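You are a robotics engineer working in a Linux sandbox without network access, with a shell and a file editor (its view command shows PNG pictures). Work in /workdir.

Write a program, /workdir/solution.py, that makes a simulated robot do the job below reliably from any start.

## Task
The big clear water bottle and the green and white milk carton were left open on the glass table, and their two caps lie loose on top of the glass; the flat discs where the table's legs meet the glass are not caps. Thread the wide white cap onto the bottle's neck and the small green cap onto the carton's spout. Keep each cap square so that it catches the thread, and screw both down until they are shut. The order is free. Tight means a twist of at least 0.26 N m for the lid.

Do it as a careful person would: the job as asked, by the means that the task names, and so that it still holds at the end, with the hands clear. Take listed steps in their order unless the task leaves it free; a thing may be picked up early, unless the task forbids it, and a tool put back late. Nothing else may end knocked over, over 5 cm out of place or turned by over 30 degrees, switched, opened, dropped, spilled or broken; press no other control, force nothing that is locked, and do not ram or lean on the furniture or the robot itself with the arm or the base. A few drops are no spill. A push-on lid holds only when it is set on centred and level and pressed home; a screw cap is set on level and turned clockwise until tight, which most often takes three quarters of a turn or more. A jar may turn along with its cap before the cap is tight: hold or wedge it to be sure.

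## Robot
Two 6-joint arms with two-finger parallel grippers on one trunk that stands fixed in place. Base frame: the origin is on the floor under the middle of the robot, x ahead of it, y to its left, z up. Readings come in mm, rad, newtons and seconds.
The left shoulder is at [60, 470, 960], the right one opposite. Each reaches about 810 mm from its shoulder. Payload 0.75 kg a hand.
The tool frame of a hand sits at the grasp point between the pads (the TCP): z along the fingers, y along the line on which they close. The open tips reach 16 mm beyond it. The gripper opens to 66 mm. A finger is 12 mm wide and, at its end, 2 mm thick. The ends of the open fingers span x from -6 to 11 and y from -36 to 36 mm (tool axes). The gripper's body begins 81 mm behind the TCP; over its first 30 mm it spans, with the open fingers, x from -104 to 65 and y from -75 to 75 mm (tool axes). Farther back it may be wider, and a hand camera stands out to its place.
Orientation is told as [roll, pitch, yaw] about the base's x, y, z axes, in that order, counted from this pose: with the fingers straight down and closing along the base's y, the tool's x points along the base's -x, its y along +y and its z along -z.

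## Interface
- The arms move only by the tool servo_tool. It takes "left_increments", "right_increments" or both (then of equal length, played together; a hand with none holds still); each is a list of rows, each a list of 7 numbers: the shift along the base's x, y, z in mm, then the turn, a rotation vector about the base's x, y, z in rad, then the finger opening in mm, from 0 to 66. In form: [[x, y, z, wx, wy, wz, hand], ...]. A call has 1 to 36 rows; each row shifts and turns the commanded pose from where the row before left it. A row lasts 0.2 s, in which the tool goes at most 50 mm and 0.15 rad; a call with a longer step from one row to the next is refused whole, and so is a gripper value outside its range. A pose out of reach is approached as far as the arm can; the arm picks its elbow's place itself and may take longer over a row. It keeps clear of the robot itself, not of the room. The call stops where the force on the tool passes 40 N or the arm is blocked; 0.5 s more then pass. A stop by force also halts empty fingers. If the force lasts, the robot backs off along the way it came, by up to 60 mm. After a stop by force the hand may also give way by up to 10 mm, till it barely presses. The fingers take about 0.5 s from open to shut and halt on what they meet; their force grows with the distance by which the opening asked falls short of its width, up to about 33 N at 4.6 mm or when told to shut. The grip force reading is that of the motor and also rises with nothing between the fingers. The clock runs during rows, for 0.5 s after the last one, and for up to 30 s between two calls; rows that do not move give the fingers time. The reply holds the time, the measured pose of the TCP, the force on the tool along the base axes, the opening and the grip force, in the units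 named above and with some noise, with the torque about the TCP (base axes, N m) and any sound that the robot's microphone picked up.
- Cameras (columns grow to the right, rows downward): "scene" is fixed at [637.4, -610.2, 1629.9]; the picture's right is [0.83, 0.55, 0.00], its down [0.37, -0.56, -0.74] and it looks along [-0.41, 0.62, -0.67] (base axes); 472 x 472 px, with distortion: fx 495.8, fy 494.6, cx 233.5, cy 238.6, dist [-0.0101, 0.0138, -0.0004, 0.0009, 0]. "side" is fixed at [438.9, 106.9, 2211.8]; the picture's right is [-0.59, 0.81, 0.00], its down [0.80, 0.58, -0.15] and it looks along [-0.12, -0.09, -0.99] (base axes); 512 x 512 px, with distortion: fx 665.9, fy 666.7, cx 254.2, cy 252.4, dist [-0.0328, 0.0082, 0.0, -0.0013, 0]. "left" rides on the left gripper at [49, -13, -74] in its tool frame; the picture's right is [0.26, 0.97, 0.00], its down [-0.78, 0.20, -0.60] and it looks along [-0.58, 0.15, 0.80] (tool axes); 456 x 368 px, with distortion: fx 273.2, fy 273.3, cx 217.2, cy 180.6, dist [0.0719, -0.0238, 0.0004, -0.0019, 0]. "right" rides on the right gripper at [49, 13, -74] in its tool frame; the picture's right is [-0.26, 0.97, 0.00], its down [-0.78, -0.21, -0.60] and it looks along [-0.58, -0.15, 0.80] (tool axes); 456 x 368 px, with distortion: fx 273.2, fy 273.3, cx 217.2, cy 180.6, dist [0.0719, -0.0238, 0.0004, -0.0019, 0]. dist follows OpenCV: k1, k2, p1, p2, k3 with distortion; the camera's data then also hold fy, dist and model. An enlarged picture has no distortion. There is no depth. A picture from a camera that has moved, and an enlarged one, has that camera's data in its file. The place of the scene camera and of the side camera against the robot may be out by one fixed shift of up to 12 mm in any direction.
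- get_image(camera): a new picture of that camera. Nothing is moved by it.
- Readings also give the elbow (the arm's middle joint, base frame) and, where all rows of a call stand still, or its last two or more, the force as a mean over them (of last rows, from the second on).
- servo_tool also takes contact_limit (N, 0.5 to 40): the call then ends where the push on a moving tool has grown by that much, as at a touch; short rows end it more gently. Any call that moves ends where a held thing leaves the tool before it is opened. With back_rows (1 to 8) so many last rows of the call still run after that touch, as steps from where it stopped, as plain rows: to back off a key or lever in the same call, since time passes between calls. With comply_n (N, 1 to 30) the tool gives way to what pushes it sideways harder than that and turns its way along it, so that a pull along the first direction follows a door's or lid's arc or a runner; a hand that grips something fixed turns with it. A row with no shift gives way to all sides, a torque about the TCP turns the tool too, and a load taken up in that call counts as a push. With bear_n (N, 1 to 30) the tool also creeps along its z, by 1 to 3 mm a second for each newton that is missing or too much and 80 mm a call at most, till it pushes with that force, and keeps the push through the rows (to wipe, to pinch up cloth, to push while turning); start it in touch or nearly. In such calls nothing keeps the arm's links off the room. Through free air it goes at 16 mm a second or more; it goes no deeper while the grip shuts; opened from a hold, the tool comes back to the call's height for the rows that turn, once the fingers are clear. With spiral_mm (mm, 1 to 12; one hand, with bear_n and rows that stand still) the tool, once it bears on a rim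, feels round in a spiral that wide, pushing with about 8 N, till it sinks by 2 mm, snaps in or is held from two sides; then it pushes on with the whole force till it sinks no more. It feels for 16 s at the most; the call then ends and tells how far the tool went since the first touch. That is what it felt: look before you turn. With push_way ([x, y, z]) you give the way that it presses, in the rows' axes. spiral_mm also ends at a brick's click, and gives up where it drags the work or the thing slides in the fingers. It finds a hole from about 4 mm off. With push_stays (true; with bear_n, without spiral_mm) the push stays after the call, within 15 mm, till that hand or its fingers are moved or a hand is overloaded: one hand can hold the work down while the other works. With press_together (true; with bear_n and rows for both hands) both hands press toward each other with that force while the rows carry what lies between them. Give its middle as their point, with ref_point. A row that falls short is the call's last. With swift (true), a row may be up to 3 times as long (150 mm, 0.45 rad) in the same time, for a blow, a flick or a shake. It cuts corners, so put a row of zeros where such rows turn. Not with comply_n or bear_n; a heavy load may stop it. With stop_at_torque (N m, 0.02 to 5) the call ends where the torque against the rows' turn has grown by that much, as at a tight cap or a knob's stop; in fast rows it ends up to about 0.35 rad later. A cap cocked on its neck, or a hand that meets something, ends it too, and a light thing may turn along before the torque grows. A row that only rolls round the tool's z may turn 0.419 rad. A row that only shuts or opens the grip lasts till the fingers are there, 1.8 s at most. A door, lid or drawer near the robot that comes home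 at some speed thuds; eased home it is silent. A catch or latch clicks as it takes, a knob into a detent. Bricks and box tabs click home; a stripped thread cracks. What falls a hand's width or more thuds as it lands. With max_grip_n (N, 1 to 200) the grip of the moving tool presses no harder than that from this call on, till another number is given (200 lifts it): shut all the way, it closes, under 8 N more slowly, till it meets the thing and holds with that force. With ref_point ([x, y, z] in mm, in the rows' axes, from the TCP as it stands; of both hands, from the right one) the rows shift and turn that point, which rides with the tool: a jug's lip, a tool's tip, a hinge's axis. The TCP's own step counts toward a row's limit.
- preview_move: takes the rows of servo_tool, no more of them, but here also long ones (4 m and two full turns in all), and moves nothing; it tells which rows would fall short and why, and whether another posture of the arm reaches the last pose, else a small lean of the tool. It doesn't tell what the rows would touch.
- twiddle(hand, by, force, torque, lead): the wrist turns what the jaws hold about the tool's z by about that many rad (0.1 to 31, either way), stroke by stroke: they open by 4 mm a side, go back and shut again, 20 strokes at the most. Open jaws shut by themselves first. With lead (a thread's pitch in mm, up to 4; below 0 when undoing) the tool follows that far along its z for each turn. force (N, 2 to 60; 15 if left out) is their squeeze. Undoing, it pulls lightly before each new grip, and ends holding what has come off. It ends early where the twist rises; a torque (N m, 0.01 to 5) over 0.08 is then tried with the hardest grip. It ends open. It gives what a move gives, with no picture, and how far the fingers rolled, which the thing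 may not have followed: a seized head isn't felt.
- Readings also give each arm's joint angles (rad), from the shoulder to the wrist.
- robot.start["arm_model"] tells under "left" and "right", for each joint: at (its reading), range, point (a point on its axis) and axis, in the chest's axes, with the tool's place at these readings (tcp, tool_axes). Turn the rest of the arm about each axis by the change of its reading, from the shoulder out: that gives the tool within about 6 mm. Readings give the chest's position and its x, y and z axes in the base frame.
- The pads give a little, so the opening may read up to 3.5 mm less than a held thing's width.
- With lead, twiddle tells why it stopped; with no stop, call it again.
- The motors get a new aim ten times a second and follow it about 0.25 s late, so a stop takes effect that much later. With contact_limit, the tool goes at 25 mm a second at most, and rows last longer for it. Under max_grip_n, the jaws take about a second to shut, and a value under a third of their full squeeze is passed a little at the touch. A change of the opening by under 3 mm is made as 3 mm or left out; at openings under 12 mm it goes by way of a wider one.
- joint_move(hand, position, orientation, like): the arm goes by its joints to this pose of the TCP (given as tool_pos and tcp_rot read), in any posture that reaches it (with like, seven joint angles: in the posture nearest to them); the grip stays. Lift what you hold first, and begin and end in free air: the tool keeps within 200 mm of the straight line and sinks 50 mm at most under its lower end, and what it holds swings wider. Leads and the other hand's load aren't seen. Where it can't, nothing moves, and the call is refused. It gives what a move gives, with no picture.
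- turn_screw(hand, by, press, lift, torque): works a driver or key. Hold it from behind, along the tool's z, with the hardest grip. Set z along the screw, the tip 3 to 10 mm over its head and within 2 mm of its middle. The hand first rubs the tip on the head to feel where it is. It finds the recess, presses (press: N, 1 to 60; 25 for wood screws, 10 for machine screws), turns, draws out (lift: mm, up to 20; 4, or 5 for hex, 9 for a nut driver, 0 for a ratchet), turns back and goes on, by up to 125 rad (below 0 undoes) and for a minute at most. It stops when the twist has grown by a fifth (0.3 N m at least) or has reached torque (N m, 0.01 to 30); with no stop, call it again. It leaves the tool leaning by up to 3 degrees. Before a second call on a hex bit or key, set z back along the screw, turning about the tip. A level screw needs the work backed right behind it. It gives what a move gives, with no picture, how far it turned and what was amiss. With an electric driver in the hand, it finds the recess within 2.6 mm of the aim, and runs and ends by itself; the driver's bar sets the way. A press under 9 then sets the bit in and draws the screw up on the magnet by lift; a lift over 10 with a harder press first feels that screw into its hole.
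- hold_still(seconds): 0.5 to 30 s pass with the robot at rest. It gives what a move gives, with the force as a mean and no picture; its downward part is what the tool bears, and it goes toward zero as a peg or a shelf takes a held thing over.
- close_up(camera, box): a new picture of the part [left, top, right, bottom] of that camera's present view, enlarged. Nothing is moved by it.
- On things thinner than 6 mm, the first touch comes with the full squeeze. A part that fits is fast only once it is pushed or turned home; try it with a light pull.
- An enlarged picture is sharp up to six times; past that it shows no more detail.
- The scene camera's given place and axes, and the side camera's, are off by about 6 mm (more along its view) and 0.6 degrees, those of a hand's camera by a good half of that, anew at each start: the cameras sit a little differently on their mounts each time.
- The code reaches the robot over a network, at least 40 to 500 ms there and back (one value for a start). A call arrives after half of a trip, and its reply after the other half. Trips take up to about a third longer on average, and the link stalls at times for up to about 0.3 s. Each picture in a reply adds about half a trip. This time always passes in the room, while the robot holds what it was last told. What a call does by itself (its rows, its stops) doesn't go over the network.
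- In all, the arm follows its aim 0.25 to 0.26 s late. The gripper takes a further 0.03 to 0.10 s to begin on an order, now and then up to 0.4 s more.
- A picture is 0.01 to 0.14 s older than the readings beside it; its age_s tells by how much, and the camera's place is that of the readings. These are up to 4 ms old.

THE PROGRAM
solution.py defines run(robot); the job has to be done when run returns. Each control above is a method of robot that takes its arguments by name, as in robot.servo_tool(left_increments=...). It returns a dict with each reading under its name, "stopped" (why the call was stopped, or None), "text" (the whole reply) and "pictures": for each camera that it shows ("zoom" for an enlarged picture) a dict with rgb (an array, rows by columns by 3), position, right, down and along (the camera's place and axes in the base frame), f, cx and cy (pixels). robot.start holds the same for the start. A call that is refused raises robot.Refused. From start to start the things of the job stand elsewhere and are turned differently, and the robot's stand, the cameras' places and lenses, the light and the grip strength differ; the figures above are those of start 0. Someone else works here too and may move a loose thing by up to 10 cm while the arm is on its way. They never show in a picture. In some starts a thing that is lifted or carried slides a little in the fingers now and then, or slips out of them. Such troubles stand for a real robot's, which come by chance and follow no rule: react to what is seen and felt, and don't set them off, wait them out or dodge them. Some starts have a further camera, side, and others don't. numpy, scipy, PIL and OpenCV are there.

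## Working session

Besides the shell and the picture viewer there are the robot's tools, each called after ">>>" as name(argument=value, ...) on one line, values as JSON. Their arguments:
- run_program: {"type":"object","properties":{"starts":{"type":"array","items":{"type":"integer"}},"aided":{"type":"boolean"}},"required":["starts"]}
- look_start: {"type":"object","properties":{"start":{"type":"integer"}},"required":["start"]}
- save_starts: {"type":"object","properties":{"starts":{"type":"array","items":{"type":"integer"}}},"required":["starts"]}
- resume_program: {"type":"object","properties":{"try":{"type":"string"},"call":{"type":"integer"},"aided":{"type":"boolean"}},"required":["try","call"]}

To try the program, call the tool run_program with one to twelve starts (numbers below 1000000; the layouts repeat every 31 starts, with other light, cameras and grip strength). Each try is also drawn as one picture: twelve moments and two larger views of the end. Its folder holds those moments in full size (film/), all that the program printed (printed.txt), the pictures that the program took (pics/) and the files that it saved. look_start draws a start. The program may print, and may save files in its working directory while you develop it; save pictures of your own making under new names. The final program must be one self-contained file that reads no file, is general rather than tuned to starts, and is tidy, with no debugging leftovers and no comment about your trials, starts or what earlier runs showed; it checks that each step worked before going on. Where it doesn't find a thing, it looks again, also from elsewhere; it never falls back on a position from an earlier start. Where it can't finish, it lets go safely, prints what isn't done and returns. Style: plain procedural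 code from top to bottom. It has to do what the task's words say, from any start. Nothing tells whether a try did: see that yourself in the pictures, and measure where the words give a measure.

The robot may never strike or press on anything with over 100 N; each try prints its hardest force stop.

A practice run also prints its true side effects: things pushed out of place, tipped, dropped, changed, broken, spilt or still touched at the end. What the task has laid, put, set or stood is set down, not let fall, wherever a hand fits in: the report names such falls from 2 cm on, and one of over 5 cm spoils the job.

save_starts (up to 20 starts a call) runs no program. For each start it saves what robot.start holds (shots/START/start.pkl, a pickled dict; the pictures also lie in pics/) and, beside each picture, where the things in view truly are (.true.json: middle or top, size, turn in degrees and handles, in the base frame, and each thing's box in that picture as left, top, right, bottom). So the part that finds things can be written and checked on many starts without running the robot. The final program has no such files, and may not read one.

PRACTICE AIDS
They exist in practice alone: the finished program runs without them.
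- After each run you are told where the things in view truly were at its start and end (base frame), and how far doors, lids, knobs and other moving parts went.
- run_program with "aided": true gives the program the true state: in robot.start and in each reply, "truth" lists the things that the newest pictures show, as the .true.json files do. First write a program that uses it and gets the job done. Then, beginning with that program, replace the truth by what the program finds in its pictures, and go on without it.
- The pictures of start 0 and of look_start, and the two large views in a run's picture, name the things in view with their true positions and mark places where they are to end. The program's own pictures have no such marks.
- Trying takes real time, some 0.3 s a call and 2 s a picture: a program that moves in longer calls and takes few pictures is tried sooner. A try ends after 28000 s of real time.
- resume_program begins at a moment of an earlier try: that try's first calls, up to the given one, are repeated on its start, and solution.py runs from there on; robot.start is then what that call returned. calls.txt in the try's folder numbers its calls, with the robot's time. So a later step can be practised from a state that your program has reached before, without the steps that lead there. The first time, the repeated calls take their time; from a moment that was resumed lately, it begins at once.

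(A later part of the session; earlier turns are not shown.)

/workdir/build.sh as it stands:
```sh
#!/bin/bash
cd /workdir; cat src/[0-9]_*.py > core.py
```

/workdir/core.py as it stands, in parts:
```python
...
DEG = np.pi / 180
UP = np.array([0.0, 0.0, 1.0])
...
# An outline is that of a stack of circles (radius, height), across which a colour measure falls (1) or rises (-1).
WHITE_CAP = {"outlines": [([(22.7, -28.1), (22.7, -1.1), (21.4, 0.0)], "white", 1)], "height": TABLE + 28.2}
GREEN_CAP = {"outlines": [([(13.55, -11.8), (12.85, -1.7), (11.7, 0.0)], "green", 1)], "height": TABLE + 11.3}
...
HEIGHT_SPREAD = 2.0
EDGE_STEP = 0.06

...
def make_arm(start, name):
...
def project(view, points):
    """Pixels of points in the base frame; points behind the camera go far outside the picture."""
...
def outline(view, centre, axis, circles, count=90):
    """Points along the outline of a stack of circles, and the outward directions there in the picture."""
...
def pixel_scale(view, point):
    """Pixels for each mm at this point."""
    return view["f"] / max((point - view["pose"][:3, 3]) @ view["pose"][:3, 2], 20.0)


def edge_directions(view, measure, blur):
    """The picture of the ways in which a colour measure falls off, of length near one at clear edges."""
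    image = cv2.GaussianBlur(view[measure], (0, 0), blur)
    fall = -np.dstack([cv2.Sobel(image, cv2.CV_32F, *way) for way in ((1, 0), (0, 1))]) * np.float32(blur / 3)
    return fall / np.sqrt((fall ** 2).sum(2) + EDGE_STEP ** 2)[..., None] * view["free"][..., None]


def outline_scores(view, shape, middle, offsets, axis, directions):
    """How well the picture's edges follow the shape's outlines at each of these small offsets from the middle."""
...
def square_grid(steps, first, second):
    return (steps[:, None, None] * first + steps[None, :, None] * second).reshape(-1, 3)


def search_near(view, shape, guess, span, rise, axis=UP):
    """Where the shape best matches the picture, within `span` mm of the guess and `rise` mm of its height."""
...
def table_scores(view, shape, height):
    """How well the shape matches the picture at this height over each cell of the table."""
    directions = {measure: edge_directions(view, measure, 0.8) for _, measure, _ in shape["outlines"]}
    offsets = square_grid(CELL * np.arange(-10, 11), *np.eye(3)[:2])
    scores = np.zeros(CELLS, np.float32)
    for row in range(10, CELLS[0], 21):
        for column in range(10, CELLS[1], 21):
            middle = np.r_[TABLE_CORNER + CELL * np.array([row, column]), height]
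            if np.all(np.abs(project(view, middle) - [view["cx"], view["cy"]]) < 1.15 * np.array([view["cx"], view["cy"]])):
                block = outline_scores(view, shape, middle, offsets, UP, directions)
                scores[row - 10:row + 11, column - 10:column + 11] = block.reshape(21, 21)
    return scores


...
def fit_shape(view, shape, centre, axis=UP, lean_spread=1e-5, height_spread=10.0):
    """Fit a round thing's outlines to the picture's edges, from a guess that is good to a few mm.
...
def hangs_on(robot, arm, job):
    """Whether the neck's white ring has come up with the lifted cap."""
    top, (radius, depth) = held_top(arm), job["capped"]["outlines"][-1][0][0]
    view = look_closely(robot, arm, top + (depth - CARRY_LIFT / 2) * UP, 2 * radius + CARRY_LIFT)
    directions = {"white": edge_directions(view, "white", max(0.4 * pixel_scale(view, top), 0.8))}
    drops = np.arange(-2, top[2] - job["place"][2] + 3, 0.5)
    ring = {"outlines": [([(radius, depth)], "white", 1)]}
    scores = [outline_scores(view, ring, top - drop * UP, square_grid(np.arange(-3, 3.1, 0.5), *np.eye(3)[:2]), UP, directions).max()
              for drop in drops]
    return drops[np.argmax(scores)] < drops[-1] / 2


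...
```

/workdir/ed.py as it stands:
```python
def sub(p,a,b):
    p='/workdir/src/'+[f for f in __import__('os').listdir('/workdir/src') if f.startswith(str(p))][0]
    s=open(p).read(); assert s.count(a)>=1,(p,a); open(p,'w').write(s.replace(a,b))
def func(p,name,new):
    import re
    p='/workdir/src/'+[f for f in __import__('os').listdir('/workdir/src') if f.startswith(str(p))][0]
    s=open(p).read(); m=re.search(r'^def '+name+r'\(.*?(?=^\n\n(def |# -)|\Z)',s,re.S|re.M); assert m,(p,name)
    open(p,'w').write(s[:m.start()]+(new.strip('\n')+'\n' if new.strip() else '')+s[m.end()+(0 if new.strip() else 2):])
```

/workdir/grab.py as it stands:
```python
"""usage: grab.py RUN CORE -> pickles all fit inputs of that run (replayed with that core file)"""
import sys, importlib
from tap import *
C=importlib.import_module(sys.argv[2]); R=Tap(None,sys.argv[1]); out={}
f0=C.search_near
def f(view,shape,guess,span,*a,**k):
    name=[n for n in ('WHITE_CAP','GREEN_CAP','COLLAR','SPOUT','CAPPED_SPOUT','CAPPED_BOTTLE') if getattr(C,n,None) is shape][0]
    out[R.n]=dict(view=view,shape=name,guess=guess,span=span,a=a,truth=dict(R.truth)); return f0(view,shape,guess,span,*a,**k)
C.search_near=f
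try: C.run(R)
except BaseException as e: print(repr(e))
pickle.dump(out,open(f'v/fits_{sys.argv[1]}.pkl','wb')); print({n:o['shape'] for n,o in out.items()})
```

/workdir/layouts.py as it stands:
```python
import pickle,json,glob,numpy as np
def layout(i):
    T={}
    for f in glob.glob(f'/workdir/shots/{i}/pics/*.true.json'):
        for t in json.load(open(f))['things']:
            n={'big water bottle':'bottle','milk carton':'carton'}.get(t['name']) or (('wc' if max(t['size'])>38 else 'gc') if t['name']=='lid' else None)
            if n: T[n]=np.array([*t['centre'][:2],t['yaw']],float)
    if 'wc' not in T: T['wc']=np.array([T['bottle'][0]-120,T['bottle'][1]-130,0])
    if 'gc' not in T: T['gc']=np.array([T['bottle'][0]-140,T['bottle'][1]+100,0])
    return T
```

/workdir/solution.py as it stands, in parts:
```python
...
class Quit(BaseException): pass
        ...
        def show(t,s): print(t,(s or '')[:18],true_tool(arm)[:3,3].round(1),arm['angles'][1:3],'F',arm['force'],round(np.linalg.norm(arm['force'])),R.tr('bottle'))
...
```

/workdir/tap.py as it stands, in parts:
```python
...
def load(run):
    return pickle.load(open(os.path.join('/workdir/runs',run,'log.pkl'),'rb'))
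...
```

```bash
cd /workdir; python - <<'E'
from layouts import *
np.set_printoptions(precision=0,suppress=True)
for i in range(31):
    T=layout(i); print(i,*[f'{k}{T[k]}' for k in('bottle','carton','wc','gc')])
from tap import *
from core import *
a=make_arm(load('036_start1')[0][2],'right'); print(a['links'],a['shoulder'])
E
```

```text
0 bottle[430.   0. -90.] carton[476. 197.  40.] wc[ 310. -130.    0.] gc[290. 100. -90.]
1 bottle[430. -50. -90.] carton[480. 134.  97.] wc[ 310. -180.  -90.] gc[290.  50. -90.]
2 bottle[430.  50. -90.] carton[383. 202.  17.] wc[310. -80.   0.] gc[290. 150. -90.]
3 bottle[430.   0. -90.] carton[467. 146. -35.] wc[ 310. -130.  -90.] gc[290. 100. -90.]
4 bottle[430.  50. -90.] carton[477. 213. -48.] wc[310. -80. -90.] gc[290. 150. -90.]
5 bottle[480.   0. -90.] carton[331. 195.   5.] wc[ 360. -130.    0.] gc[340. 100. -90.]
6 bottle[ 462.   80. -178.] carton[436. 249.  18.] wc[342. -50.   0.] gc[290. 100. -90.]
7 bottle[430. -50. -90.] carton[ 432.  155. -180.] wc[ 310. -180.  -90.] gc[290.  50. -90.]
8 bottle[430. -50. -90.] carton[317. 179. 152.] wc[ 310. -180.  -90.] gc[290.  50. -90.]
9 bottle[430.   0. -90.] carton[343. 236.  23.] wc[ 310. -130.  -90.] gc[290. 100. -90.]
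10 bottle[430.   0. -90.] carton[316. 261.  23.] wc[ 310. -130.    0.] gc[290. 100. -90.]
11 bottle[430.   0. -90.] carton[382. 186.  58.] wc[ 310. -130.  -90.] gc[290. 100. -90.]
12 bottle[430.  50. -90.] carton[525. 255. 171.] wc[310. -80.   0.] gc[290. 150. -90.]
13 bottle[430. -50. -90.] carton[442. 211. 167.] wc[ 310. -180.  -90.] gc[290.  50. -90.]
14 bottle[430.   0. -90.] carton[ 303.  242. -179.] wc[ 310. -130.    0.] gc[290. 100. -90.]
15 bottle[430.   0. -90.] carton[ 510.  250. -143.] wc[ 310. -130.  -90.] gc[290. 100. -90.]
16 bottle[430.   0. -90.] carton[330. 234. 130.] wc[ 310. -130.  -90.] gc[290. 100. -90.]
17 bottle[430.   0. -90.] carton[ 474.  165. -163.] wc[ 310. -130.  -90.] gc[290. 100. -90.]
18 bottle[448.  51.  85.] carton[ 387.  217. -148.] wc[328. -79.   0.] gc[290.  50. -90.]
19 bottle[430.  50. -90.] carton[382. 208.  76.] wc[310. -80.   0.] gc[290. 150. -90.]
20 bottle[430.  50. -90.] carton[494. 248. -39.] wc[310. -80.   0.] gc[290. 150. -90.]
21 bottle[430.   0. -90.] carton[407. 207.  43.] wc[ 310. -130.    0.] gc[290. 100. -90.]
22 bottle[430.   0. -90.] carton[ 358.  242. -118.] wc[ 310. -130.  -90.] gc[290. 100. -90.]
23 bottle[430.   0. -90.] carton[ 437.  160. -141.] wc[ 310. -130.  -90.] gc[290. 100. -90.]
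24 bottle[430.   0. -90.] carton[ 329.  243. -156.] wc[ 310. -130.    0.] gc[290. 100. -90.]
25 bottle[430.   0. -90.] carton[322. 238.  45.] wc[ 310. -130.    0.] gc[290. 100. -90.]
26 bottle[430.   0. -90.] carton[372. 165.  76.] wc[ 310. -130.  -90.] gc[290. 100. -90.]
27 bottle[430.   0. -90.] carton[444. 128.  10.] wc[ 310. -130.  -90.] gc[290. 100. -90.]
28 bottle[430.   0. -90.] carton[418. 193. 111.] wc[ 310. -130.  -90.] gc[290. 100. -90.]
29 bottle[491. 150. 160.] carton[332. 225. 150.] wc[371.  20.   0.] gc[290. 150. -90.]
30 bottle[430. -50. -90.] carton[409. 188. -47.] wc[ 310. -180.  -90.] gc[290.  50. -90.]
[0, np.float64(305.89087923637084), np.float64(299.933159220517), 0, np.float64(199.709263680982), 0] [  60.  -469.9  960.1]
```

```bash
cd /workdir; grep -h "held" runs/036_start*/printed.txt | cut -c1-150; for s in 1 2 3; do python grab.py 036_start$s core36 | tail -1 | cut -c1-600; done
```

```text
[38|67] held [0.1 0.7 7.5] [-0.26  0.   -0.97] scale 1.000 fit [-0. -0. -0.] [-0.3  0.4] m0.82 26.1
[40|68] held [0.1 0.7 7.5] [-0.26  0.   -0.97] scale 1.000 fit [0.  0.  0.1] [-1.4  1. ] m0.83 26.1
[42|74] held [0.1 0.7 7.5] [-0.26  0.   -0.97] scale 1.000 fit [ 0.2 -0.1 -0. ] [ 1.4 -0.1] m0.70 26.1
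[206|303] held [-4.7  0.2 -6.6] [-0.42 -0.   -0.91] scale 0.996 fit [-0.2  0.3 -0.1] [-0.5  0.5] m0.95 44.5
[208|305] held [-4.7  0.2 -6.6] [-0.42 -0.   -0.91] scale 0.996 fit [-0.1  0.2 -0.1] [-1.4  0.5] m0.97 44.5
[210|309] held [-4.7  0.2 -6.6] [-0.42 -0.   -0.91] scale 0.996 fit [ 0.   0.6 -0.5] [0.1 0.6] m0.84 44.5
[42|70] held [ 0.5 -0.1  5.5] [ 0.35 -0.01 -0.94] scale 0.995 fit [ 0.  -0.1 -0.4] [ 0.2 -0.6] m0.94 26.1
[44|72] held [ 0.5 -0.1  5.5] [ 0.35 -0.01 -0.94] scale 0.995 fit [ 0.  -0.1 -0.4] [ 0.3 -0.6] m0.91 26.1
[47|82] held [ 1.4 -0.1  8.5] [ 0.35 -0.01 -0.94] scale 0.995 fit [-0.1  0.  -0.4] [-0.8  0.5] m0.76 25.8
[136|216] held [-4.8 -0.3 -6.1] [-0.42 -0.   -0.91] scale 0.995 fit [ 0.3 -0.3 -0.2] [ 0.5 -0.2] m0.92 44.4
[138|218] held [-4.8 -0.3 -6.1] [-0.42 -0.   -0.91] scale 0.995 fit [ 0.3 -0.3 -0.3] [ 0.7 -0.3] m0.92 44.4
[140|223] held [-4.8 -0.3 -6.1] [-0.42 -0.   -0.91] scale 0.995 fit [ 0.4 -0.3 -0. ] [ 0.8 -0.2] m0.75 44.4
[194|287] held [-4.8 -0.3 -6.1] [-0.42 -0.   -0.91] scale 0.995 fit [ 0.4 -0.2 -0. ] [ 0.7 -0.2] m0.87 44.4
[39|71] held [0.3 0.2 4.8] [-0.    0.01 -1.  ] scale 0.999 fit [ 0.  -0.  -0.1] [0.4 0.3] m1.05 26.3
[41|73] held [0.3 0.2 4.8] [-0.    0.01 -1.  ] scale 0.999 fit [ 0. -0. -0.] [0.5 0.3] m1.06 26.3
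[43|78] held [-5.6  1.4 13.8] [-0.    0.01 -1.  ] scale 0.999 fit [ 0.  -0.  -0.1] [1.4 0.8] m0.53 26.3
[160|318] held [-10.5  -1.8   1.7] [-0.71 -0.   -0.71] scale 0.995 fit [ 0.1  0.5 -0. ] [-0.8  1. ] m0.78 43.6
[162|319] held [-10.5  -1.8   1.7] [-0.71 -0.   -0.71] scale 0.995 fit [ 0.1  0.6 -0.1] [-0.7  0.8] m0.75 43.6
[164|324] held [-9.6 -2.1 -2.3] [-0.71 -0.   -0.71] scale 0.995 fit [-0.   0.5 -0. ] [ 1.1 -1.8] m0.77 43.6
{11: 'SPOUT', 14: 'SPOUT', 17: 'SPOUT', 20: 'SPOUT', 23: 'SPOUT', 28: 'GREEN_CAP', 31: 'GREEN_CAP', 38: 'GREEN_CAP', 40: 'GREEN_CAP', 42: 'GREEN_CAP', 43: 'SPOUT', 95: 'CAPPED_SPOUT', 111: 'CAPPED_SPOUT', 132: 'CAPPED_SPOUT', 153: 'CAPPED_SPOUT', 155: 'CAPPED_SPOUT', 169: 'CAPPED_SPOUT', 180: 'COLLAR', 183: 'COLLAR', 186: 'COLLAR', 189: 'COLLAR', 192: 'COLLAR', 197: 'WHITE_CAP', 200: 'WHITE_CAP', 206: 'WHITE_CAP', 208: 'WHITE_CAP', 210: 'WHITE_CAP', 211: 'COLLAR'}
{10: 'SPOUT', 13: 'SPOUT', 16: 'SPOUT', 19: 'SPOUT', 22: 'SPOUT', 25: 'GREEN_CAP', 28: 'GREEN_CAP', 42: 'GREEN_CAP', 44: 'GREEN_CAP', 47: 'GREEN_CAP', 48: 'SPOUT', 68: 'CAPPED_SPOUT', 78: 'CAPPED_SPOUT', 102: 'CAPPED_SPOUT', 105: 'COLLAR', 108: 'COLLAR', 111: 'COLLAR', 114: 'COLLAR', 117: 'COLLAR', 122: 'WHITE_CAP', 125: 'WHITE_CAP', 136: 'WHITE_CAP', 138: 'WHITE_CAP', 140: 'WHITE_CAP', 141: 'COLLAR', 194: 'WHITE_CAP', 195: 'COLLAR', 226: 'CAPPED_BOTTLE', 261: 'CAPPED_BOTTLE', 290: 'CAPPED_BOTTLE', 316: 'CAPPED_BOTTLE', 330: 'CAPPED_BOTTLE', 351: 'CAPPED_BOTTLE', 353: 'CAPPED_BOTTLE', 367: 'CA
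{11: 'SPOUT', 14: 'SPOUT', 17: 'SPOUT', 20: 'SPOUT', 23: 'SPOUT', 26: 'GREEN_CAP', 29: 'GREEN_CAP', 39: 'GREEN_CAP', 41: 'GREEN_CAP', 43: 'GREEN_CAP', 44: 'SPOUT', 62: 'CAPPED_SPOUT', 64: 'CAPPED_SPOUT', 78: 'CAPPED_SPOUT', 80: 'CAPPED_SPOUT', 94: 'CAPPED_SPOUT', 96: 'CAPPED_SPOUT', 110: 'CAPPED_SPOUT', 112: 'CAPPED_SPOUT', 135: 'COLLAR', 138: 'COLLAR', 141: 'COLLAR', 144: 'COLLAR', 147: 'COLLAR', 152: 'WHITE_CAP', 155: 'WHITE_CAP', 160: 'WHITE_CAP', 162: 'WHITE_CAP', 164: 'WHITE_CAP', 165: 'COLLAR'}
```

```bash
cd /workdir; cat > t_held.py <<'E'
import pickle, cv2, numpy as np, sys
from core import *
import core
ims=[]
for run,ns in (('036_start1',(40,42,208,210)),('036_start2',(44,47,138,140)),('036_start3',(41,43,162,164))):
    F=pickle.load(open(f'v/fits_{run}.pkl','rb'))
    for n in ns:
        o=F[n]; v=o['view']; sh=getattr(core,o['shape']); axis=o['a'][1]
        im=v['rgb'].copy()
        for p in project(v,outline(v,o['guess'],axis,sh['outlines'][0][0],40)[0]): cv2.circle(im,tuple((p*16).astype(int)),20,(255,0,0),-1,cv2.LINE_AA,4)
        cv2.putText(im,f'{run[4:]} {n}',(3,26),0,0.8,(255,255,0),2); ims.append(im)
rows=[np.hstack(ims[i:i+4]) for i in range(0,12,4)]
cv2.imwrite('t.png',np.vstack(rows)[...,::-1])
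E
python t_held.py
```

```text
(no output)
```

View /workdir/t.png

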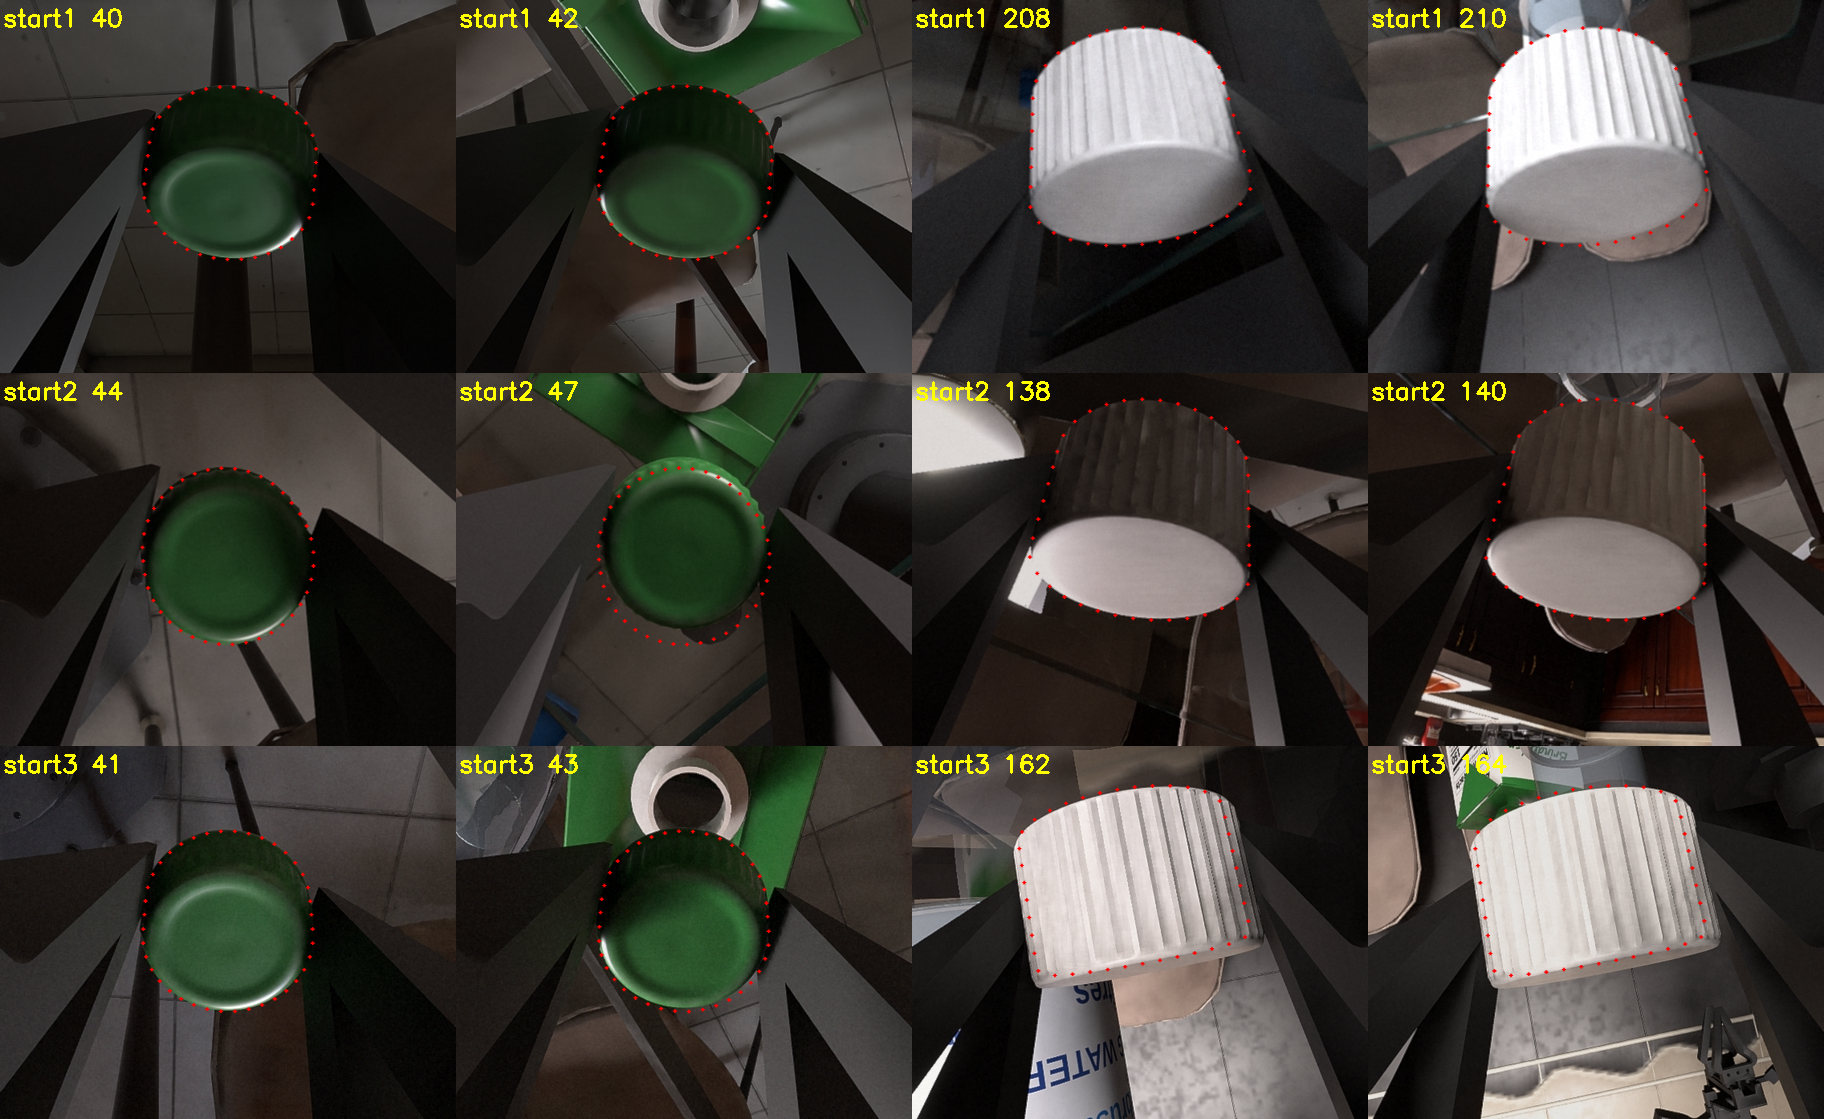

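```bash
cd /workdir; ls v/fits_*; cat > t_held2.py <<'E'
import pickle, cv2, numpy as np, sys, glob
from core import *
import core
np.set_printoptions(precision=1,suppress=True,linewidth=200)
def search(view, shape, guess, span, rise, axis, normal, pen):
    blur = max(0.6 * pixel_scale(view, guess), 0.8)
    directions = {measure: edge_directions(view, measure, blur) for _, measure, _ in shape["outlines"]}
    ray = (guess - view["pose"][:3, 3]) / np.linalg.norm(guess - view["pose"][:3, 3])
    offsets = square_grid(np.arange(-span, span + 0.1, 0.7), *view["pose"][:3, :2].T)
    middles = guess + np.linspace(-span, span, 11)[:, None] * ray
    scores = np.array([outline_scores(view, shape, middle, offsets, axis, directions) for middle in middles])
    places = middles[:, None] + offsets
    scores-=pen*((places-guess)**2).sum(2)/span**2
    scores[np.abs((places - guess)@normal) > rise] = -np.inf
    k=np.unravel_index(scores.argmax(), scores.shape)
    far=np.linalg.norm(np.cross(places-places[k],ray),axis=2)>2.0
    return places[k],scores[k],scores[far].max()
for f in sorted(glob.glob('v/fits_036*.pkl')):
    F=pickle.load(open(f,'rb'))
    for n,o in F.items():
        if len(o['a'])<2: continue
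        v=o['view']; v['free'][:]=1; sh=getattr(core,o['shape']); axis=o['a'][1]
        # tool y from camera: approx
        mount=None
        right=v['pose'][:3,0]; ty=right-axis*(right@axis)
        s=1 if o['shape']=='GREEN_CAP' or 'start2' in f else -1
        ty=v['pose'][:3,:3]@np.array([0.97,0.2*s,0.15*s]); ty/=np.linalg.norm(ty)
        out=f'{f[11:17]} {n:3} {o["shape"][0]}'
        c=sh['outlines'][0][0]
        for name,s2 in (('plain',sh),('rev',dict(sh,reversed=0.6))):
            p,a,b=search(v,s2,o['guess'],7,2.0,axis,ty,0.1)
            fit=fit_shape(v,s2,p,axis,0.04)
            out+=f' | {name} {a:.2f}/{b:.2f} {(fit["centre"]-o["guess"])@v["pose"][:3,:3]} m{fit["match"]:.2f} t{np.linalg.norm(np.cross(fit["axis"],axis))/DEG:.1f}'
        print(out)
E
python t_held2.py
```

```text
v/fits_033_start0.pkl
v/fits_036_start1.pkl
v/fits_036_start2.pkl
v/fits_036_start3.pkl
start1  38 G | plain 0.85/0.51 [ 0.8 -0.  -0.1] m0.76 t0.4 | rev 0.85/0.52 [ 0.8 -0.  -0.1] m0.73 t0.4
start1  40 G | plain 0.85/0.53 [ 0.   0.  -0.1] m0.71 t0.4 | rev 0.85/0.57 [-0.   0.  -0.1] m0.73 t0.5
start1  42 G | plain 0.72/0.50 [-0.   0.1  0.2] m0.69 t1.0 | rev 0.72/0.53 [-0.   0.1  0.2] m0.71 t1.0
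start1 206 W | plain 0.99/0.70 [-0.1 -0.7  0.1] m0.92 t0.8 | rev 0.99/0.70 [-0.1 -0.7  0.1] m0.92 t0.8
start1 208 W | plain 0.98/0.73 [-0.1  0.1  0.2] m0.94 t0.9 | rev 0.98/0.73 [-0.1  0.1  0.2] m0.94 t0.9
start1 210 W | plain 0.87/0.62 [ 0.3 -0.   0.6] m0.78 t2.1 | rev 0.89/0.64 [ 0.3 -0.   0.6] m0.78 t2.0
start2  42 G | plain 0.84/0.69 [ 0.1 -1.1  0.5] m0.81 t0.6 | rev 0.84/0.69 [ 0.1 -1.1  0.5] m0.79 t0.6
start2  44 G | plain 0.84/0.58 [-0.  -0.1  0.5] m0.78 t0.7 | rev 0.84/0.58 [-0.  -0.1  0.5] m0.77 t0.7
start2  47 G | plain 0.68/0.59 [ 0.2 -2.5  2.5] m0.68 t0.4 | rev 0.70/0.65 [ 0.1 -2.4  6. ] m0.68 t0.5
start2 136 W | plain 0.79/0.59 [-0.1 -0.5  0.8] m0.82 t0.8 | rev 0.84/0.66 [-0.1 -0.5  0.8] m0.82 t0.8
start2 138 W | plain 0.76/0.49 [ 0.2 -0.   0.5] m0.84 t0.8 | rev 0.83/0.58 [0.2 0.  0.5] m0.80 t0.8
start2 140 W | plain 0.71/0.50 [0.3 0.3 0.4] m0.70 t1.5 | rev 0.76/0.53 [0.3 0.3 0.4] m0.76 t1.6
start2 194 W | plain 0.69/0.44 [0.3 0.2 0.4] m0.78 t1.5 | rev 0.76/0.54 [0.3 0.3 0.4] m0.79 t1.6
start3  39 G | plain 0.81/0.70 [ 0.2 -0.4 -0.1] m0.86 t0.3 | rev 0.81/0.71 [ 0.2 -0.4 -0.1] m0.87 t0.2
start3  41 G | plain 0.85/0.60 [-0.  -0.   0.1] m0.83 t0.3 | rev 0.85/0.62 [-0.  0.  0.] m0.81 t0.3
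start3  43 G | plain 0.62/0.59 [-0.4 -0.5  0.5] m0.74 t0.3 | rev 0.73/0.58 [-0.4 -0.5  0.5] m0.87 t0.6
start3 160 W | plain 0.83/0.82 [0.1 0.1 0.3] m0.80 t1.3 | rev 0.84/0.83 [-0.5  0.   1.7] m0.80 t0.5
start3 162 W | plain 0.87/0.77 [-0.6  0.5 -1.7] m0.72 t2.3 | rev 0.87/0.79 [-0.5  0.5 -1.7] m0.73 t2.3
start3 164 W | plain 0.87/0.84 [ 1.1  2.1 -7.4] m0.91 t1.3 | rev 0.87/0.84 [ 1.1  2.1 -7.4] m0.91 t1.3
```

```bash
cd /workdir; sed -n '/^\[14[0-9]/,/^\[17[0-9]/p' runs/036_start3/printed.txt | cut -c1-170; cat > show.py <<'E'
"""usage: show.py RUN n n n -> t.png with the present code's fit"""
import pickle, cv2, numpy as np, sys
from core import *
import core
ims=[]; F=pickle.load(open(f'v/fits_{sys.argv[1]}.pkl','rb'))
for n in map(int,sys.argv[2:]):
    o=F[n]; v=o['view']; sh=getattr(core,o['shape']); axis=o['a'][1] if len(o['a'])>1 else UP
    fit=fit_shape(v,sh,search_near(v,sh,o['guess'],o['span'],*o['a']),axis)
    im=v['rgb'].copy(); im[v['free']<0.5]//=2
    for c,_,_ in sh['outlines']:
      for p in project(v,outline(v,fit['centre'],axis,c,40)[0]): cv2.circle(im,tuple((p*16).astype(int)),20,(255,0,0),-1,cv2.LINE_AA,4)
    cv2.putText(im,f'{n} m{fit["match"]:.2f}',(3,26),0,0.8,(255,255,0),2); ims.append(im)
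while len(ims)%4 and len(ims)>4: ims.append(ims[0]*0)
cv2.imwrite('t.png',np.vstack([np.hstack(ims[i:i+4]) for i in range(0,len(ims),4)])[...,::-1])
E
python show.py 036_start3 152 155 160
```

```text
[141|293] measure 1011 ok [ 436.1   -0.7 1010.2] [ 0.9 -0.8 -0.5] m0.82 s1.00
[144|298] measure 1011 ok [ 435.     0.5 1010.7] [-0.8  0.4  0.1] m0.73 s1.00
[147|302] measure 1011 ok [ 434.9    0.8 1011. ] [-0.   0.2  0.2] m0.75 s1.00
[147|302] neck [ 434.68    0.82 1010.7 ] err [-0.4 -0.1 -0.1  1.  -1.1  0.9 -0.2 -0.   0. ] [5.  2.  1.1]
[147|302] plan right 4.0 90 45
[149|306] measure 778 NO
[152|309] measure 778 ok [ 315.1 -130.8  778.2] [5.1 3.2 0. ] m0.86 s1.00
[155|311] measure 778 ok [ 313.7 -129.3  778.1] [ 0.   0.4 -0.3] m0.70 s1.00
[160|318] held [-10.5  -1.8   1.7] [-0.71 -0.   -0.71] scale 0.995 fit [ 0.1  0.5 -0. ] [-0.8  1. ] m0.78 43.6
[162|319] held [-10.5  -1.8   1.7] [-0.71 -0.   -0.71] scale 0.995 fit [ 0.1  0.6 -0.1] [-0.7  0.8] m0.75 43.6
[162|319] FETCH_CAP  [ 434.7    0.8 1010.7] tw 0.00 rel 0 turned 0 wc[312, -128, 781] y-90 t0 bottle[430, 0, 894] y-90 t0
[164|324] held [-9.6 -2.1 -2.3] [-0.71 -0.   -0.71] scale 0.995 fit [-0.   0.5 -0. ] [ 1.1 -1.8] m0.77 43.6
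[165|324] measure 1011 ok [ 432.3    2.3 1011.3] [-2.4  1.5  0.6] m0.62 s1.00
[171|333]   move [-0.7  0.4 21. ] wc[428, -1, 1052] y-78 t1 bottle[430, 0, 894] y-90 t0
```

View /workdir/t.png

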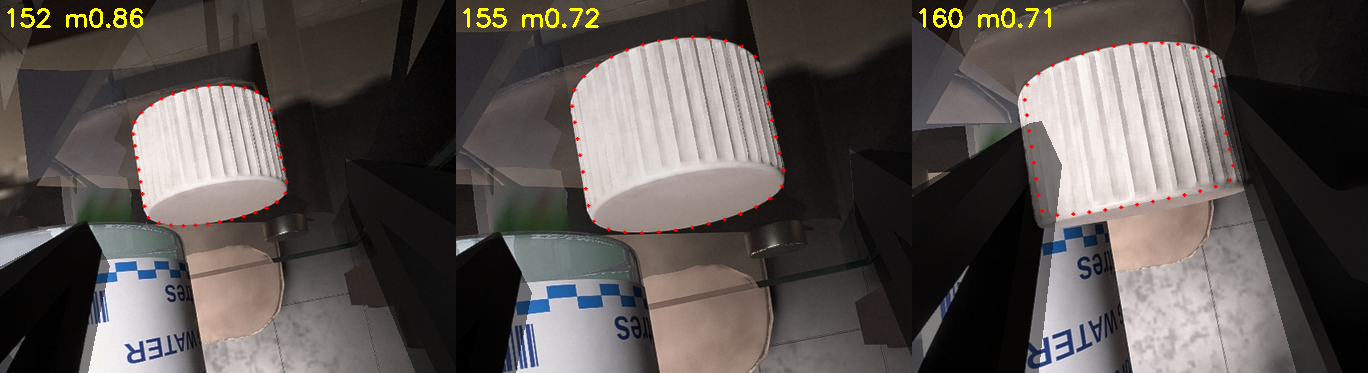

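```bash
cd /workdir; cat > t_held2.py <<'E'
import pickle, cv2, numpy as np, sys, glob
from core import *
import core
np.set_printoptions(precision=1,suppress=True,linewidth=200)
def search(view, shape, guess, span, rise, axis, normal, pen):
    blur = max(0.6 * pixel_scale(view, guess), 0.8)
    directions = {measure: edge_directions(view, measure, blur) for _, measure, _ in shape["outlines"]}
    ray = (guess - view["pose"][:3, 3]) / np.linalg.norm(guess - view["pose"][:3, 3])
    offsets = square_grid(np.arange(-span, span + 0.1, 0.7), *view["pose"][:3, :2].T)
    middles = guess + np.linspace(-span, span, 11)[:, None] * ray
    scores = np.array([outline_scores(view, shape, middle, offsets, axis, directions) for middle in middles])
    places = middles[:, None] + offsets
    scores*=1-pen*((places-guess)**2).sum(2)/span**2
    scores[np.abs((places - guess)@normal) > rise] = -np.inf
    k=np.unravel_index(scores.argmax(), scores.shape)
    far=np.linalg.norm(np.cross(places-places[k],ray),axis=2)>2.0
    return places[k],scores[k],scores[far].max()
for f in sorted(glob.glob('v/fits_036*.pkl')):
    F=pickle.load(open(f,'rb'))
    for n,o in F.items():
        if len(o['a'])<2: continue
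        v=o['view']; v['free'][:]=1; sh=getattr(core,o['shape']); axis=o['a'][1]
        s=1 if o['shape']=='GREEN_CAP' or 'start2' in f else -1
        ty=v['pose'][:3,:3]@np.array([0.97,0.2*s,0.15*s]); ty/=np.linalg.norm(ty)
        out=f'{f[11:17]} {n:3} {o["shape"][0]}'
        s2=dict(sh,reversed=0.6)
        for step in (0.06,0.12,0.25):
            core.EDGE_STEP=step
            p,a,b=search(v,s2,o['guess'],7,2.0,axis,ty,0.08)
            fit=fit_shape(v,s2,p,axis,0.04)
            out+=f' | {a:.2f} x{a/b:.2f} {(fit["centre"]-o["guess"])@v["pose"][:3,:3]} m{fit["match"]:.2f} t{np.linalg.norm(np.cross(fit["axis"],axis))/DEG:.1f}'
        print(out)
E
python t_held2.py
```

```text
start1  38 G | 0.85 x1.57 [ 0.8 -0.  -0.1] m0.73 t0.4 | 0.68 x1.50 [ 0.8 -0.1 -0.1] m0.73 t0.5 | 0.41 x1.66 [ 0.8 -0.1 -0.1] m0.73 t0.5
start1  40 G | 0.85 x1.49 [ 0.   0.  -0.1] m0.72 t0.5 | 0.69 x1.51 [-0.   0.  -0.1] m0.73 t0.5 | 0.42 x1.81 [-0.   0.  -0.1] m0.73 t0.5
start1  42 G | 0.72 x1.36 [-0.   0.1  0.2] m0.71 t1.0 | 0.54 x1.86 [-0.   0.1  0.2] m0.69 t0.9 | 0.30 x2.42 [-0.   0.1  0.2] m0.69 t0.9
start1 206 W | 0.99 x1.38 [-0.1 -0.7  0.1] m0.92 t0.8 | 0.97 x1.46 [-0.1 -0.7  0.1] m0.92 t0.8 | 0.92 x1.58 [-0.1 -0.7  0.1] m0.92 t0.8
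start1 208 W | 0.98 x1.34 [-0.1  0.1  0.2] m0.94 t0.9 | 0.97 x1.45 [-0.1  0.1  0.2] m0.94 t0.9 | 0.92 x1.60 [-0.1  0.1  0.2] m0.94 t0.9
start1 210 W | 0.89 x1.36 [ 0.3 -0.   0.6] m0.78 t2.0 | 0.82 x1.38 [ 0.3 -0.   0.6] m0.80 t2.1 | 0.65 x1.28 [ 0.3 -0.   0.6] m0.80 t2.1
start2  42 G | 0.85 x1.16 [ 0.1 -1.1  0.5] m0.79 t0.6 | 0.66 x1.29 [ 0.1 -1.1  0.5] m0.81 t0.6 | 0.35 x1.67 [ 0.1 -1.1  0.5] m0.81 t0.7
start2  44 G | 0.85 x1.33 [-0.  -0.1  0.5] m0.77 t0.7 | 0.67 x1.56 [-0.  -0.1  0.5] m0.78 t0.7 | 0.38 x1.93 [-0.  -0.1  0.5] m0.78 t0.7
start2  47 G | 0.71 x1.07 [ 0.1 -2.4  6. ] m0.68 t0.5 | 0.59 x1.29 [ 0.1 -2.4  6. ] m0.66 t0.5 | 0.35 x1.65 [ 0.1 -2.4  6.1] m0.64 t0.5
start2 136 W | 0.84 x1.27 [-0.1 -0.5  0.8] m0.82 t0.8 | 0.79 x1.35 [-0.1 -0.5  0.8] m0.82 t0.8 | 0.69 x1.54 [-0.1 -0.5  0.7] m0.83 t0.8
start2 138 W | 0.83 x1.42 [0.2 0.  0.5] m0.80 t0.8 | 0.76 x1.52 [0.2 0.  0.5] m0.79 t0.8 | 0.66 x1.78 [ 0.2 -0.   0.5] m0.81 t0.8
start2 140 W | 0.77 x1.38 [0.3 0.3 0.4] m0.76 t1.6 | 0.72 x1.53 [0.3 0.3 0.4] m0.74 t1.5 | 0.63 x1.74 [0.3 0.3 0.4] m0.76 t1.6
start2 194 W | 0.76 x1.36 [0.3 0.3 0.4] m0.79 t1.6 | 0.72 x1.56 [0.3 0.3 0.4] m0.79 t1.6 | 0.63 x1.74 [0.3 0.2 0.4] m0.77 t1.5
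start3  39 G | 0.82 x1.13 [ 0.2 -0.4 -0.1] m0.87 t0.2 | 0.67 x1.20 [ 0.2 -0.4 -0.1] m0.87 t0.2 | 0.42 x2.09 [ 0.2 -0.4 -0. ] m0.88 t0.2
start3  41 G | 0.85 x1.33 [-0.  0.  0.] m0.81 t0.3 | 0.72 x1.59 [-0.  0.  0.] m0.81 t0.3 | 0.45 x1.82 [-0.  0.  0.] m0.81 t0.3
start3  43 G | 0.73 x1.20 [-0.4 -0.5  0.5] m0.87 t0.6 | 0.60 x1.41 [-0.4 -0.5  0.5] m0.86 t0.6 | 0.36 x1.62 [-0.4 -0.5  0.5] m0.86 t0.6
start3 160 W | 0.85 x1.02 [-0.5  0.   1.7] m0.80 t0.5 | 0.78 x1.02 [0.1 0.1 0.3] m0.82 t1.3 | 0.68 x1.18 [0.1 0.1 0.3] m0.82 t1.3
start3 162 W | 0.87 x1.09 [-0.5  0.5 -1.7] m0.73 t2.3 | 0.79 x1.07 [-0.5  0.5 -1.7] m0.73 t2.3 | 0.62 x1.03 [ 1.1  2.  -7.3] m0.82 t1.3
start3 164 W | 0.88 x1.05 [ 1.1  2.1 -7.4] m0.91 t1.3 | 0.78 x1.08 [ 1.1  2.1 -7.4] m0.91 t1.3 | 0.60 x1.12 [ 1.1  2.1 -7.4] m0.91 t1.3
```

```bash
cd /workdir; cat > e1.py <<'E'
from ed import *
func(2,'edge_directions','''
def edge_directions(view, measure, blur, clear_step):
    """The picture of the ways in which a colour measure falls off, of length near one where it does so by a clear step."""
    image = cv2.GaussianBlur(view[measure], (0, 0), blur)
    fall = -np.dstack([cv2.Sobel(image, cv2.CV_32F, *way) for way in ((1, 0), (0, 1))]) * np.float32(blur / 3)
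    return fall / np.sqrt((fall ** 2).sum(2) + clear_step ** 2)[..., None] * view["free"][..., None]
''')
func(2,'search_near','''
def search_near(view, shape, guess, span, rise, axis=UP, normal=UP):
    """Where the shape best matches the picture, within `span` mm of the guess and `rise` mm of it along the normal."""
    blur = max(0.6 * pixel_scale(view, guess), 0.8)
    directions = {measure: edge_directions(view, measure, blur, NEAR_EDGE) for _, measure, _ in shape["outlines"]}
    ray = (guess - view["pose"][:3, 3]) / np.linalg.norm(guess - view["pose"][:3, 3])
    offsets = square_grid(np.arange(-span, span + 0.1, 0.7), *view["pose"][:3, :2].T)
    middles = guess + np.linspace(-span, span, 11)[:, None] * ray
    scores = np.array([outline_scores(view, shape, middle, offsets, axis, directions) for middle in middles])
    shifts = middles[:, None] + offsets - guess
    scores *= 1 - 0.06 * (shifts ** 2).sum(2) / span ** 2
    scores[np.abs(shifts @ normal) > rise] = -np.inf
    return guess + shifts[np.unravel_index(scores.argmax(), scores.shape)]
''')
sub(2,'edge_directions(view, measure, 0.8)','edge_directions(view, measure, 0.8, FAR_EDGE)')
sub(0,'EDGE_STEP = 0.06','FAR_EDGE, NEAR_EDGE = 0.06, 0.2')
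sub(8,'max(0.4 * pixel_scale(view, top), 0.8))','max(0.4 * pixel_scale(view, top), 0.8), NEAR_EDGE)')
E
python e1.py; ./build.sh; cat > t_meas.py <<'E'
import pickle, cv2, numpy as np, sys, glob
import core, core36
from core import *
np.set_printoptions(precision=1,suppress=True,linewidth=200)
k=0
for f in sorted(glob.glob('v/fits_036*.pkl')):
    F=pickle.load(open(f,'rb'))
    for n,o in F.items():
        if len(o['a'])!=1: continue
        v=o['view']; sh=getattr(core,o['shape']); hs=1.5 if 'CAPPED' in o['shape'] else 10
        a=fit_shape(v,sh,core36.search_near(v,sh,o['guess'],o['span'],*o['a']),height_spread=hs)
        b=fit_shape(v,sh,search_near(v,sh,o['guess'],o['span'],*o['a']),height_spread=hs); k+=1
        d=b['centre']-a['centre']
        if np.linalg.norm(d)>0.6: print(f[11:17],n,o['shape'],d,'m %.2f -> %.2f'%(a['match'],b['match']),b['centre']-o['guess'])
print(k)
E
python t_meas.py
```

```text
start1 111 CAPPED_SPOUT [-0.4  0.4 -2.7] m 0.42 -> 0.44 [-3.7  2.1 -1.9]
start1 153 CAPPED_SPOUT [-0.1  0.1  0.7] m 0.66 -> 0.65 [ 0.5  0.1 -0.5]
start2 102 CAPPED_SPOUT [ 0.2 -0.1 -1.2] m 0.64 -> 0.64 [ 2.4  2.4 -2.2]
start3 62 CAPPED_SPOUT [-9.8 10.2  1.8] m 0.21 -> 0.39 [-4.7 12.5  0.7]
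start3 64 CAPPED_SPOUT [-8.6  8.8 -1.4] m 0.24 -> 0.41 [-4.4 12.2  0.2]
start3 80 CAPPED_SPOUT [-4.5  8.   0. ] m 0.07 -> 0.19 [-28.2  16.5   1. ]
start3 96 CAPPED_SPOUT [-2.1  4.6 -5.2] m 0.07 -> 0.18 [-27.6  11.7  -3.2]
74
```

```bash
cd /workdir; python show.py 036_start1 95 111 132 153 155 169 && cp t.png t1.png; python show.py 036_start2 68 78 102 226 && python -c "
import cv2,numpy as np
cv2.imwrite('t.png',np.vstack([cv2.imread('t1.png'),cv2.imread('t.png')]))"; grep -n "measure 98\|REGRIP\|CARRY\|HANGS" runs/036_start1/printed.txt | cut -c1-170 | head -20
```

```text
4:[11|29] measure 983 ok [475.  128.6 981.3] [-1.   6.6 -1.4] m0.97 s1.00
5:[14|34] measure 983 ok [471.6 130.8 978.7] [-5.4 -0.8 -3.8] m0.77 s1.00
6:[17|40] measure 983 ok [474.9 129.1 982.9] [0.1 1.4 0.7] m0.88 s1.00
7:[20|46] measure 983 ok [476.8 128.9 983.4] [1.9 0.8 1.5] m0.77 s1.00
8:[23|49] measure 983 ok [472.8 126.9 982.5] [0.1 0.4 0. ] m0.86 s1.00
18:[43|74] measure 983 ok [474.  128.4 984.3] [1.  1.5 1.7] m0.87 s1.00
31:[95|142] measure 987 ok [474.2 128.4 990.9] [-0.4  0.2  1.9] m0.44 s1.00
32:[100|148] REGRIP  [474.2 128.4 990.9] tw 0.00 rel 151 turned 150 gc[481, 133, 982] y-96 t0 carton[481, 133, 866] y97 t0
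34:[103|152] HANGS_ON True [474.2 128.4 990.9] tw 0.00 rel 151 turned 150 gc[481, 134, 1000] y-96 t0 carton[480, 135, 884] y97 t0
36:[106|156] CARRY_VESSEL True [462.5 153.7 991.5] tw 0.00 rel 151 turned 150 gc[469, 159, 983] y-96 t1 carton[467, 160, 867] y97 t1
38:[111|167] measure 987 ok [459.2 155.4 992.2] [-3.3  1.7  0.7] m0.42 s1.00
40:[125|182] REGRIP  [459.2 155.4 992.2] tw 0.00 rel 151 turned 150 gc[465, 162, 983] y-96 t0 carton[465, 162, 868] y97 t0
43:[132|193] measure 987 ok [458.6 156.9 990.7] [-0.7  1.4  0.4] m0.64 s1.00
44:[138|201] REGRIP  [458.6 156.9 990.7] tw 0.00 rel 219 turned 225 gc[465, 162, 982] y-171 t0 carton[465, 162, 867] y90 t0
57:[153|221] measure 987 ok [461.8 153.3 988.4] [ 0.7  0.  -1.2] m0.66 s1.00
59:[155|223] measure 987 ok [461.3 153.5 989.4] [-0.5  0.3  1. ] m0.67 s1.00
60:[160|230] REGRIP  [461.3 153.5 989.4] tw 0.34 rel 270 turned 270 gc[468, 159, 981] y144 t0 carton[468, 159, 866] y96 t0
62:[162|232] HANGS_ON True [461.3 153.5 989.4] tw 0.34 rel 270 turned 270 gc[467, 159, 1001] y144 t0 carton[467, 158, 887] y96 t0
64:[165|237] CARRY_VESSEL True [474.5 129.4 989.6] tw 0.34 rel 271 turned 270 gc[481, 134, 981] y144 t1 carton[479, 136, 867] y97 t1
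66:[169|241] measure 987 ok [470.9 132.  989.9] [-3.7  2.6  0.3] m0.67 s1.00
```

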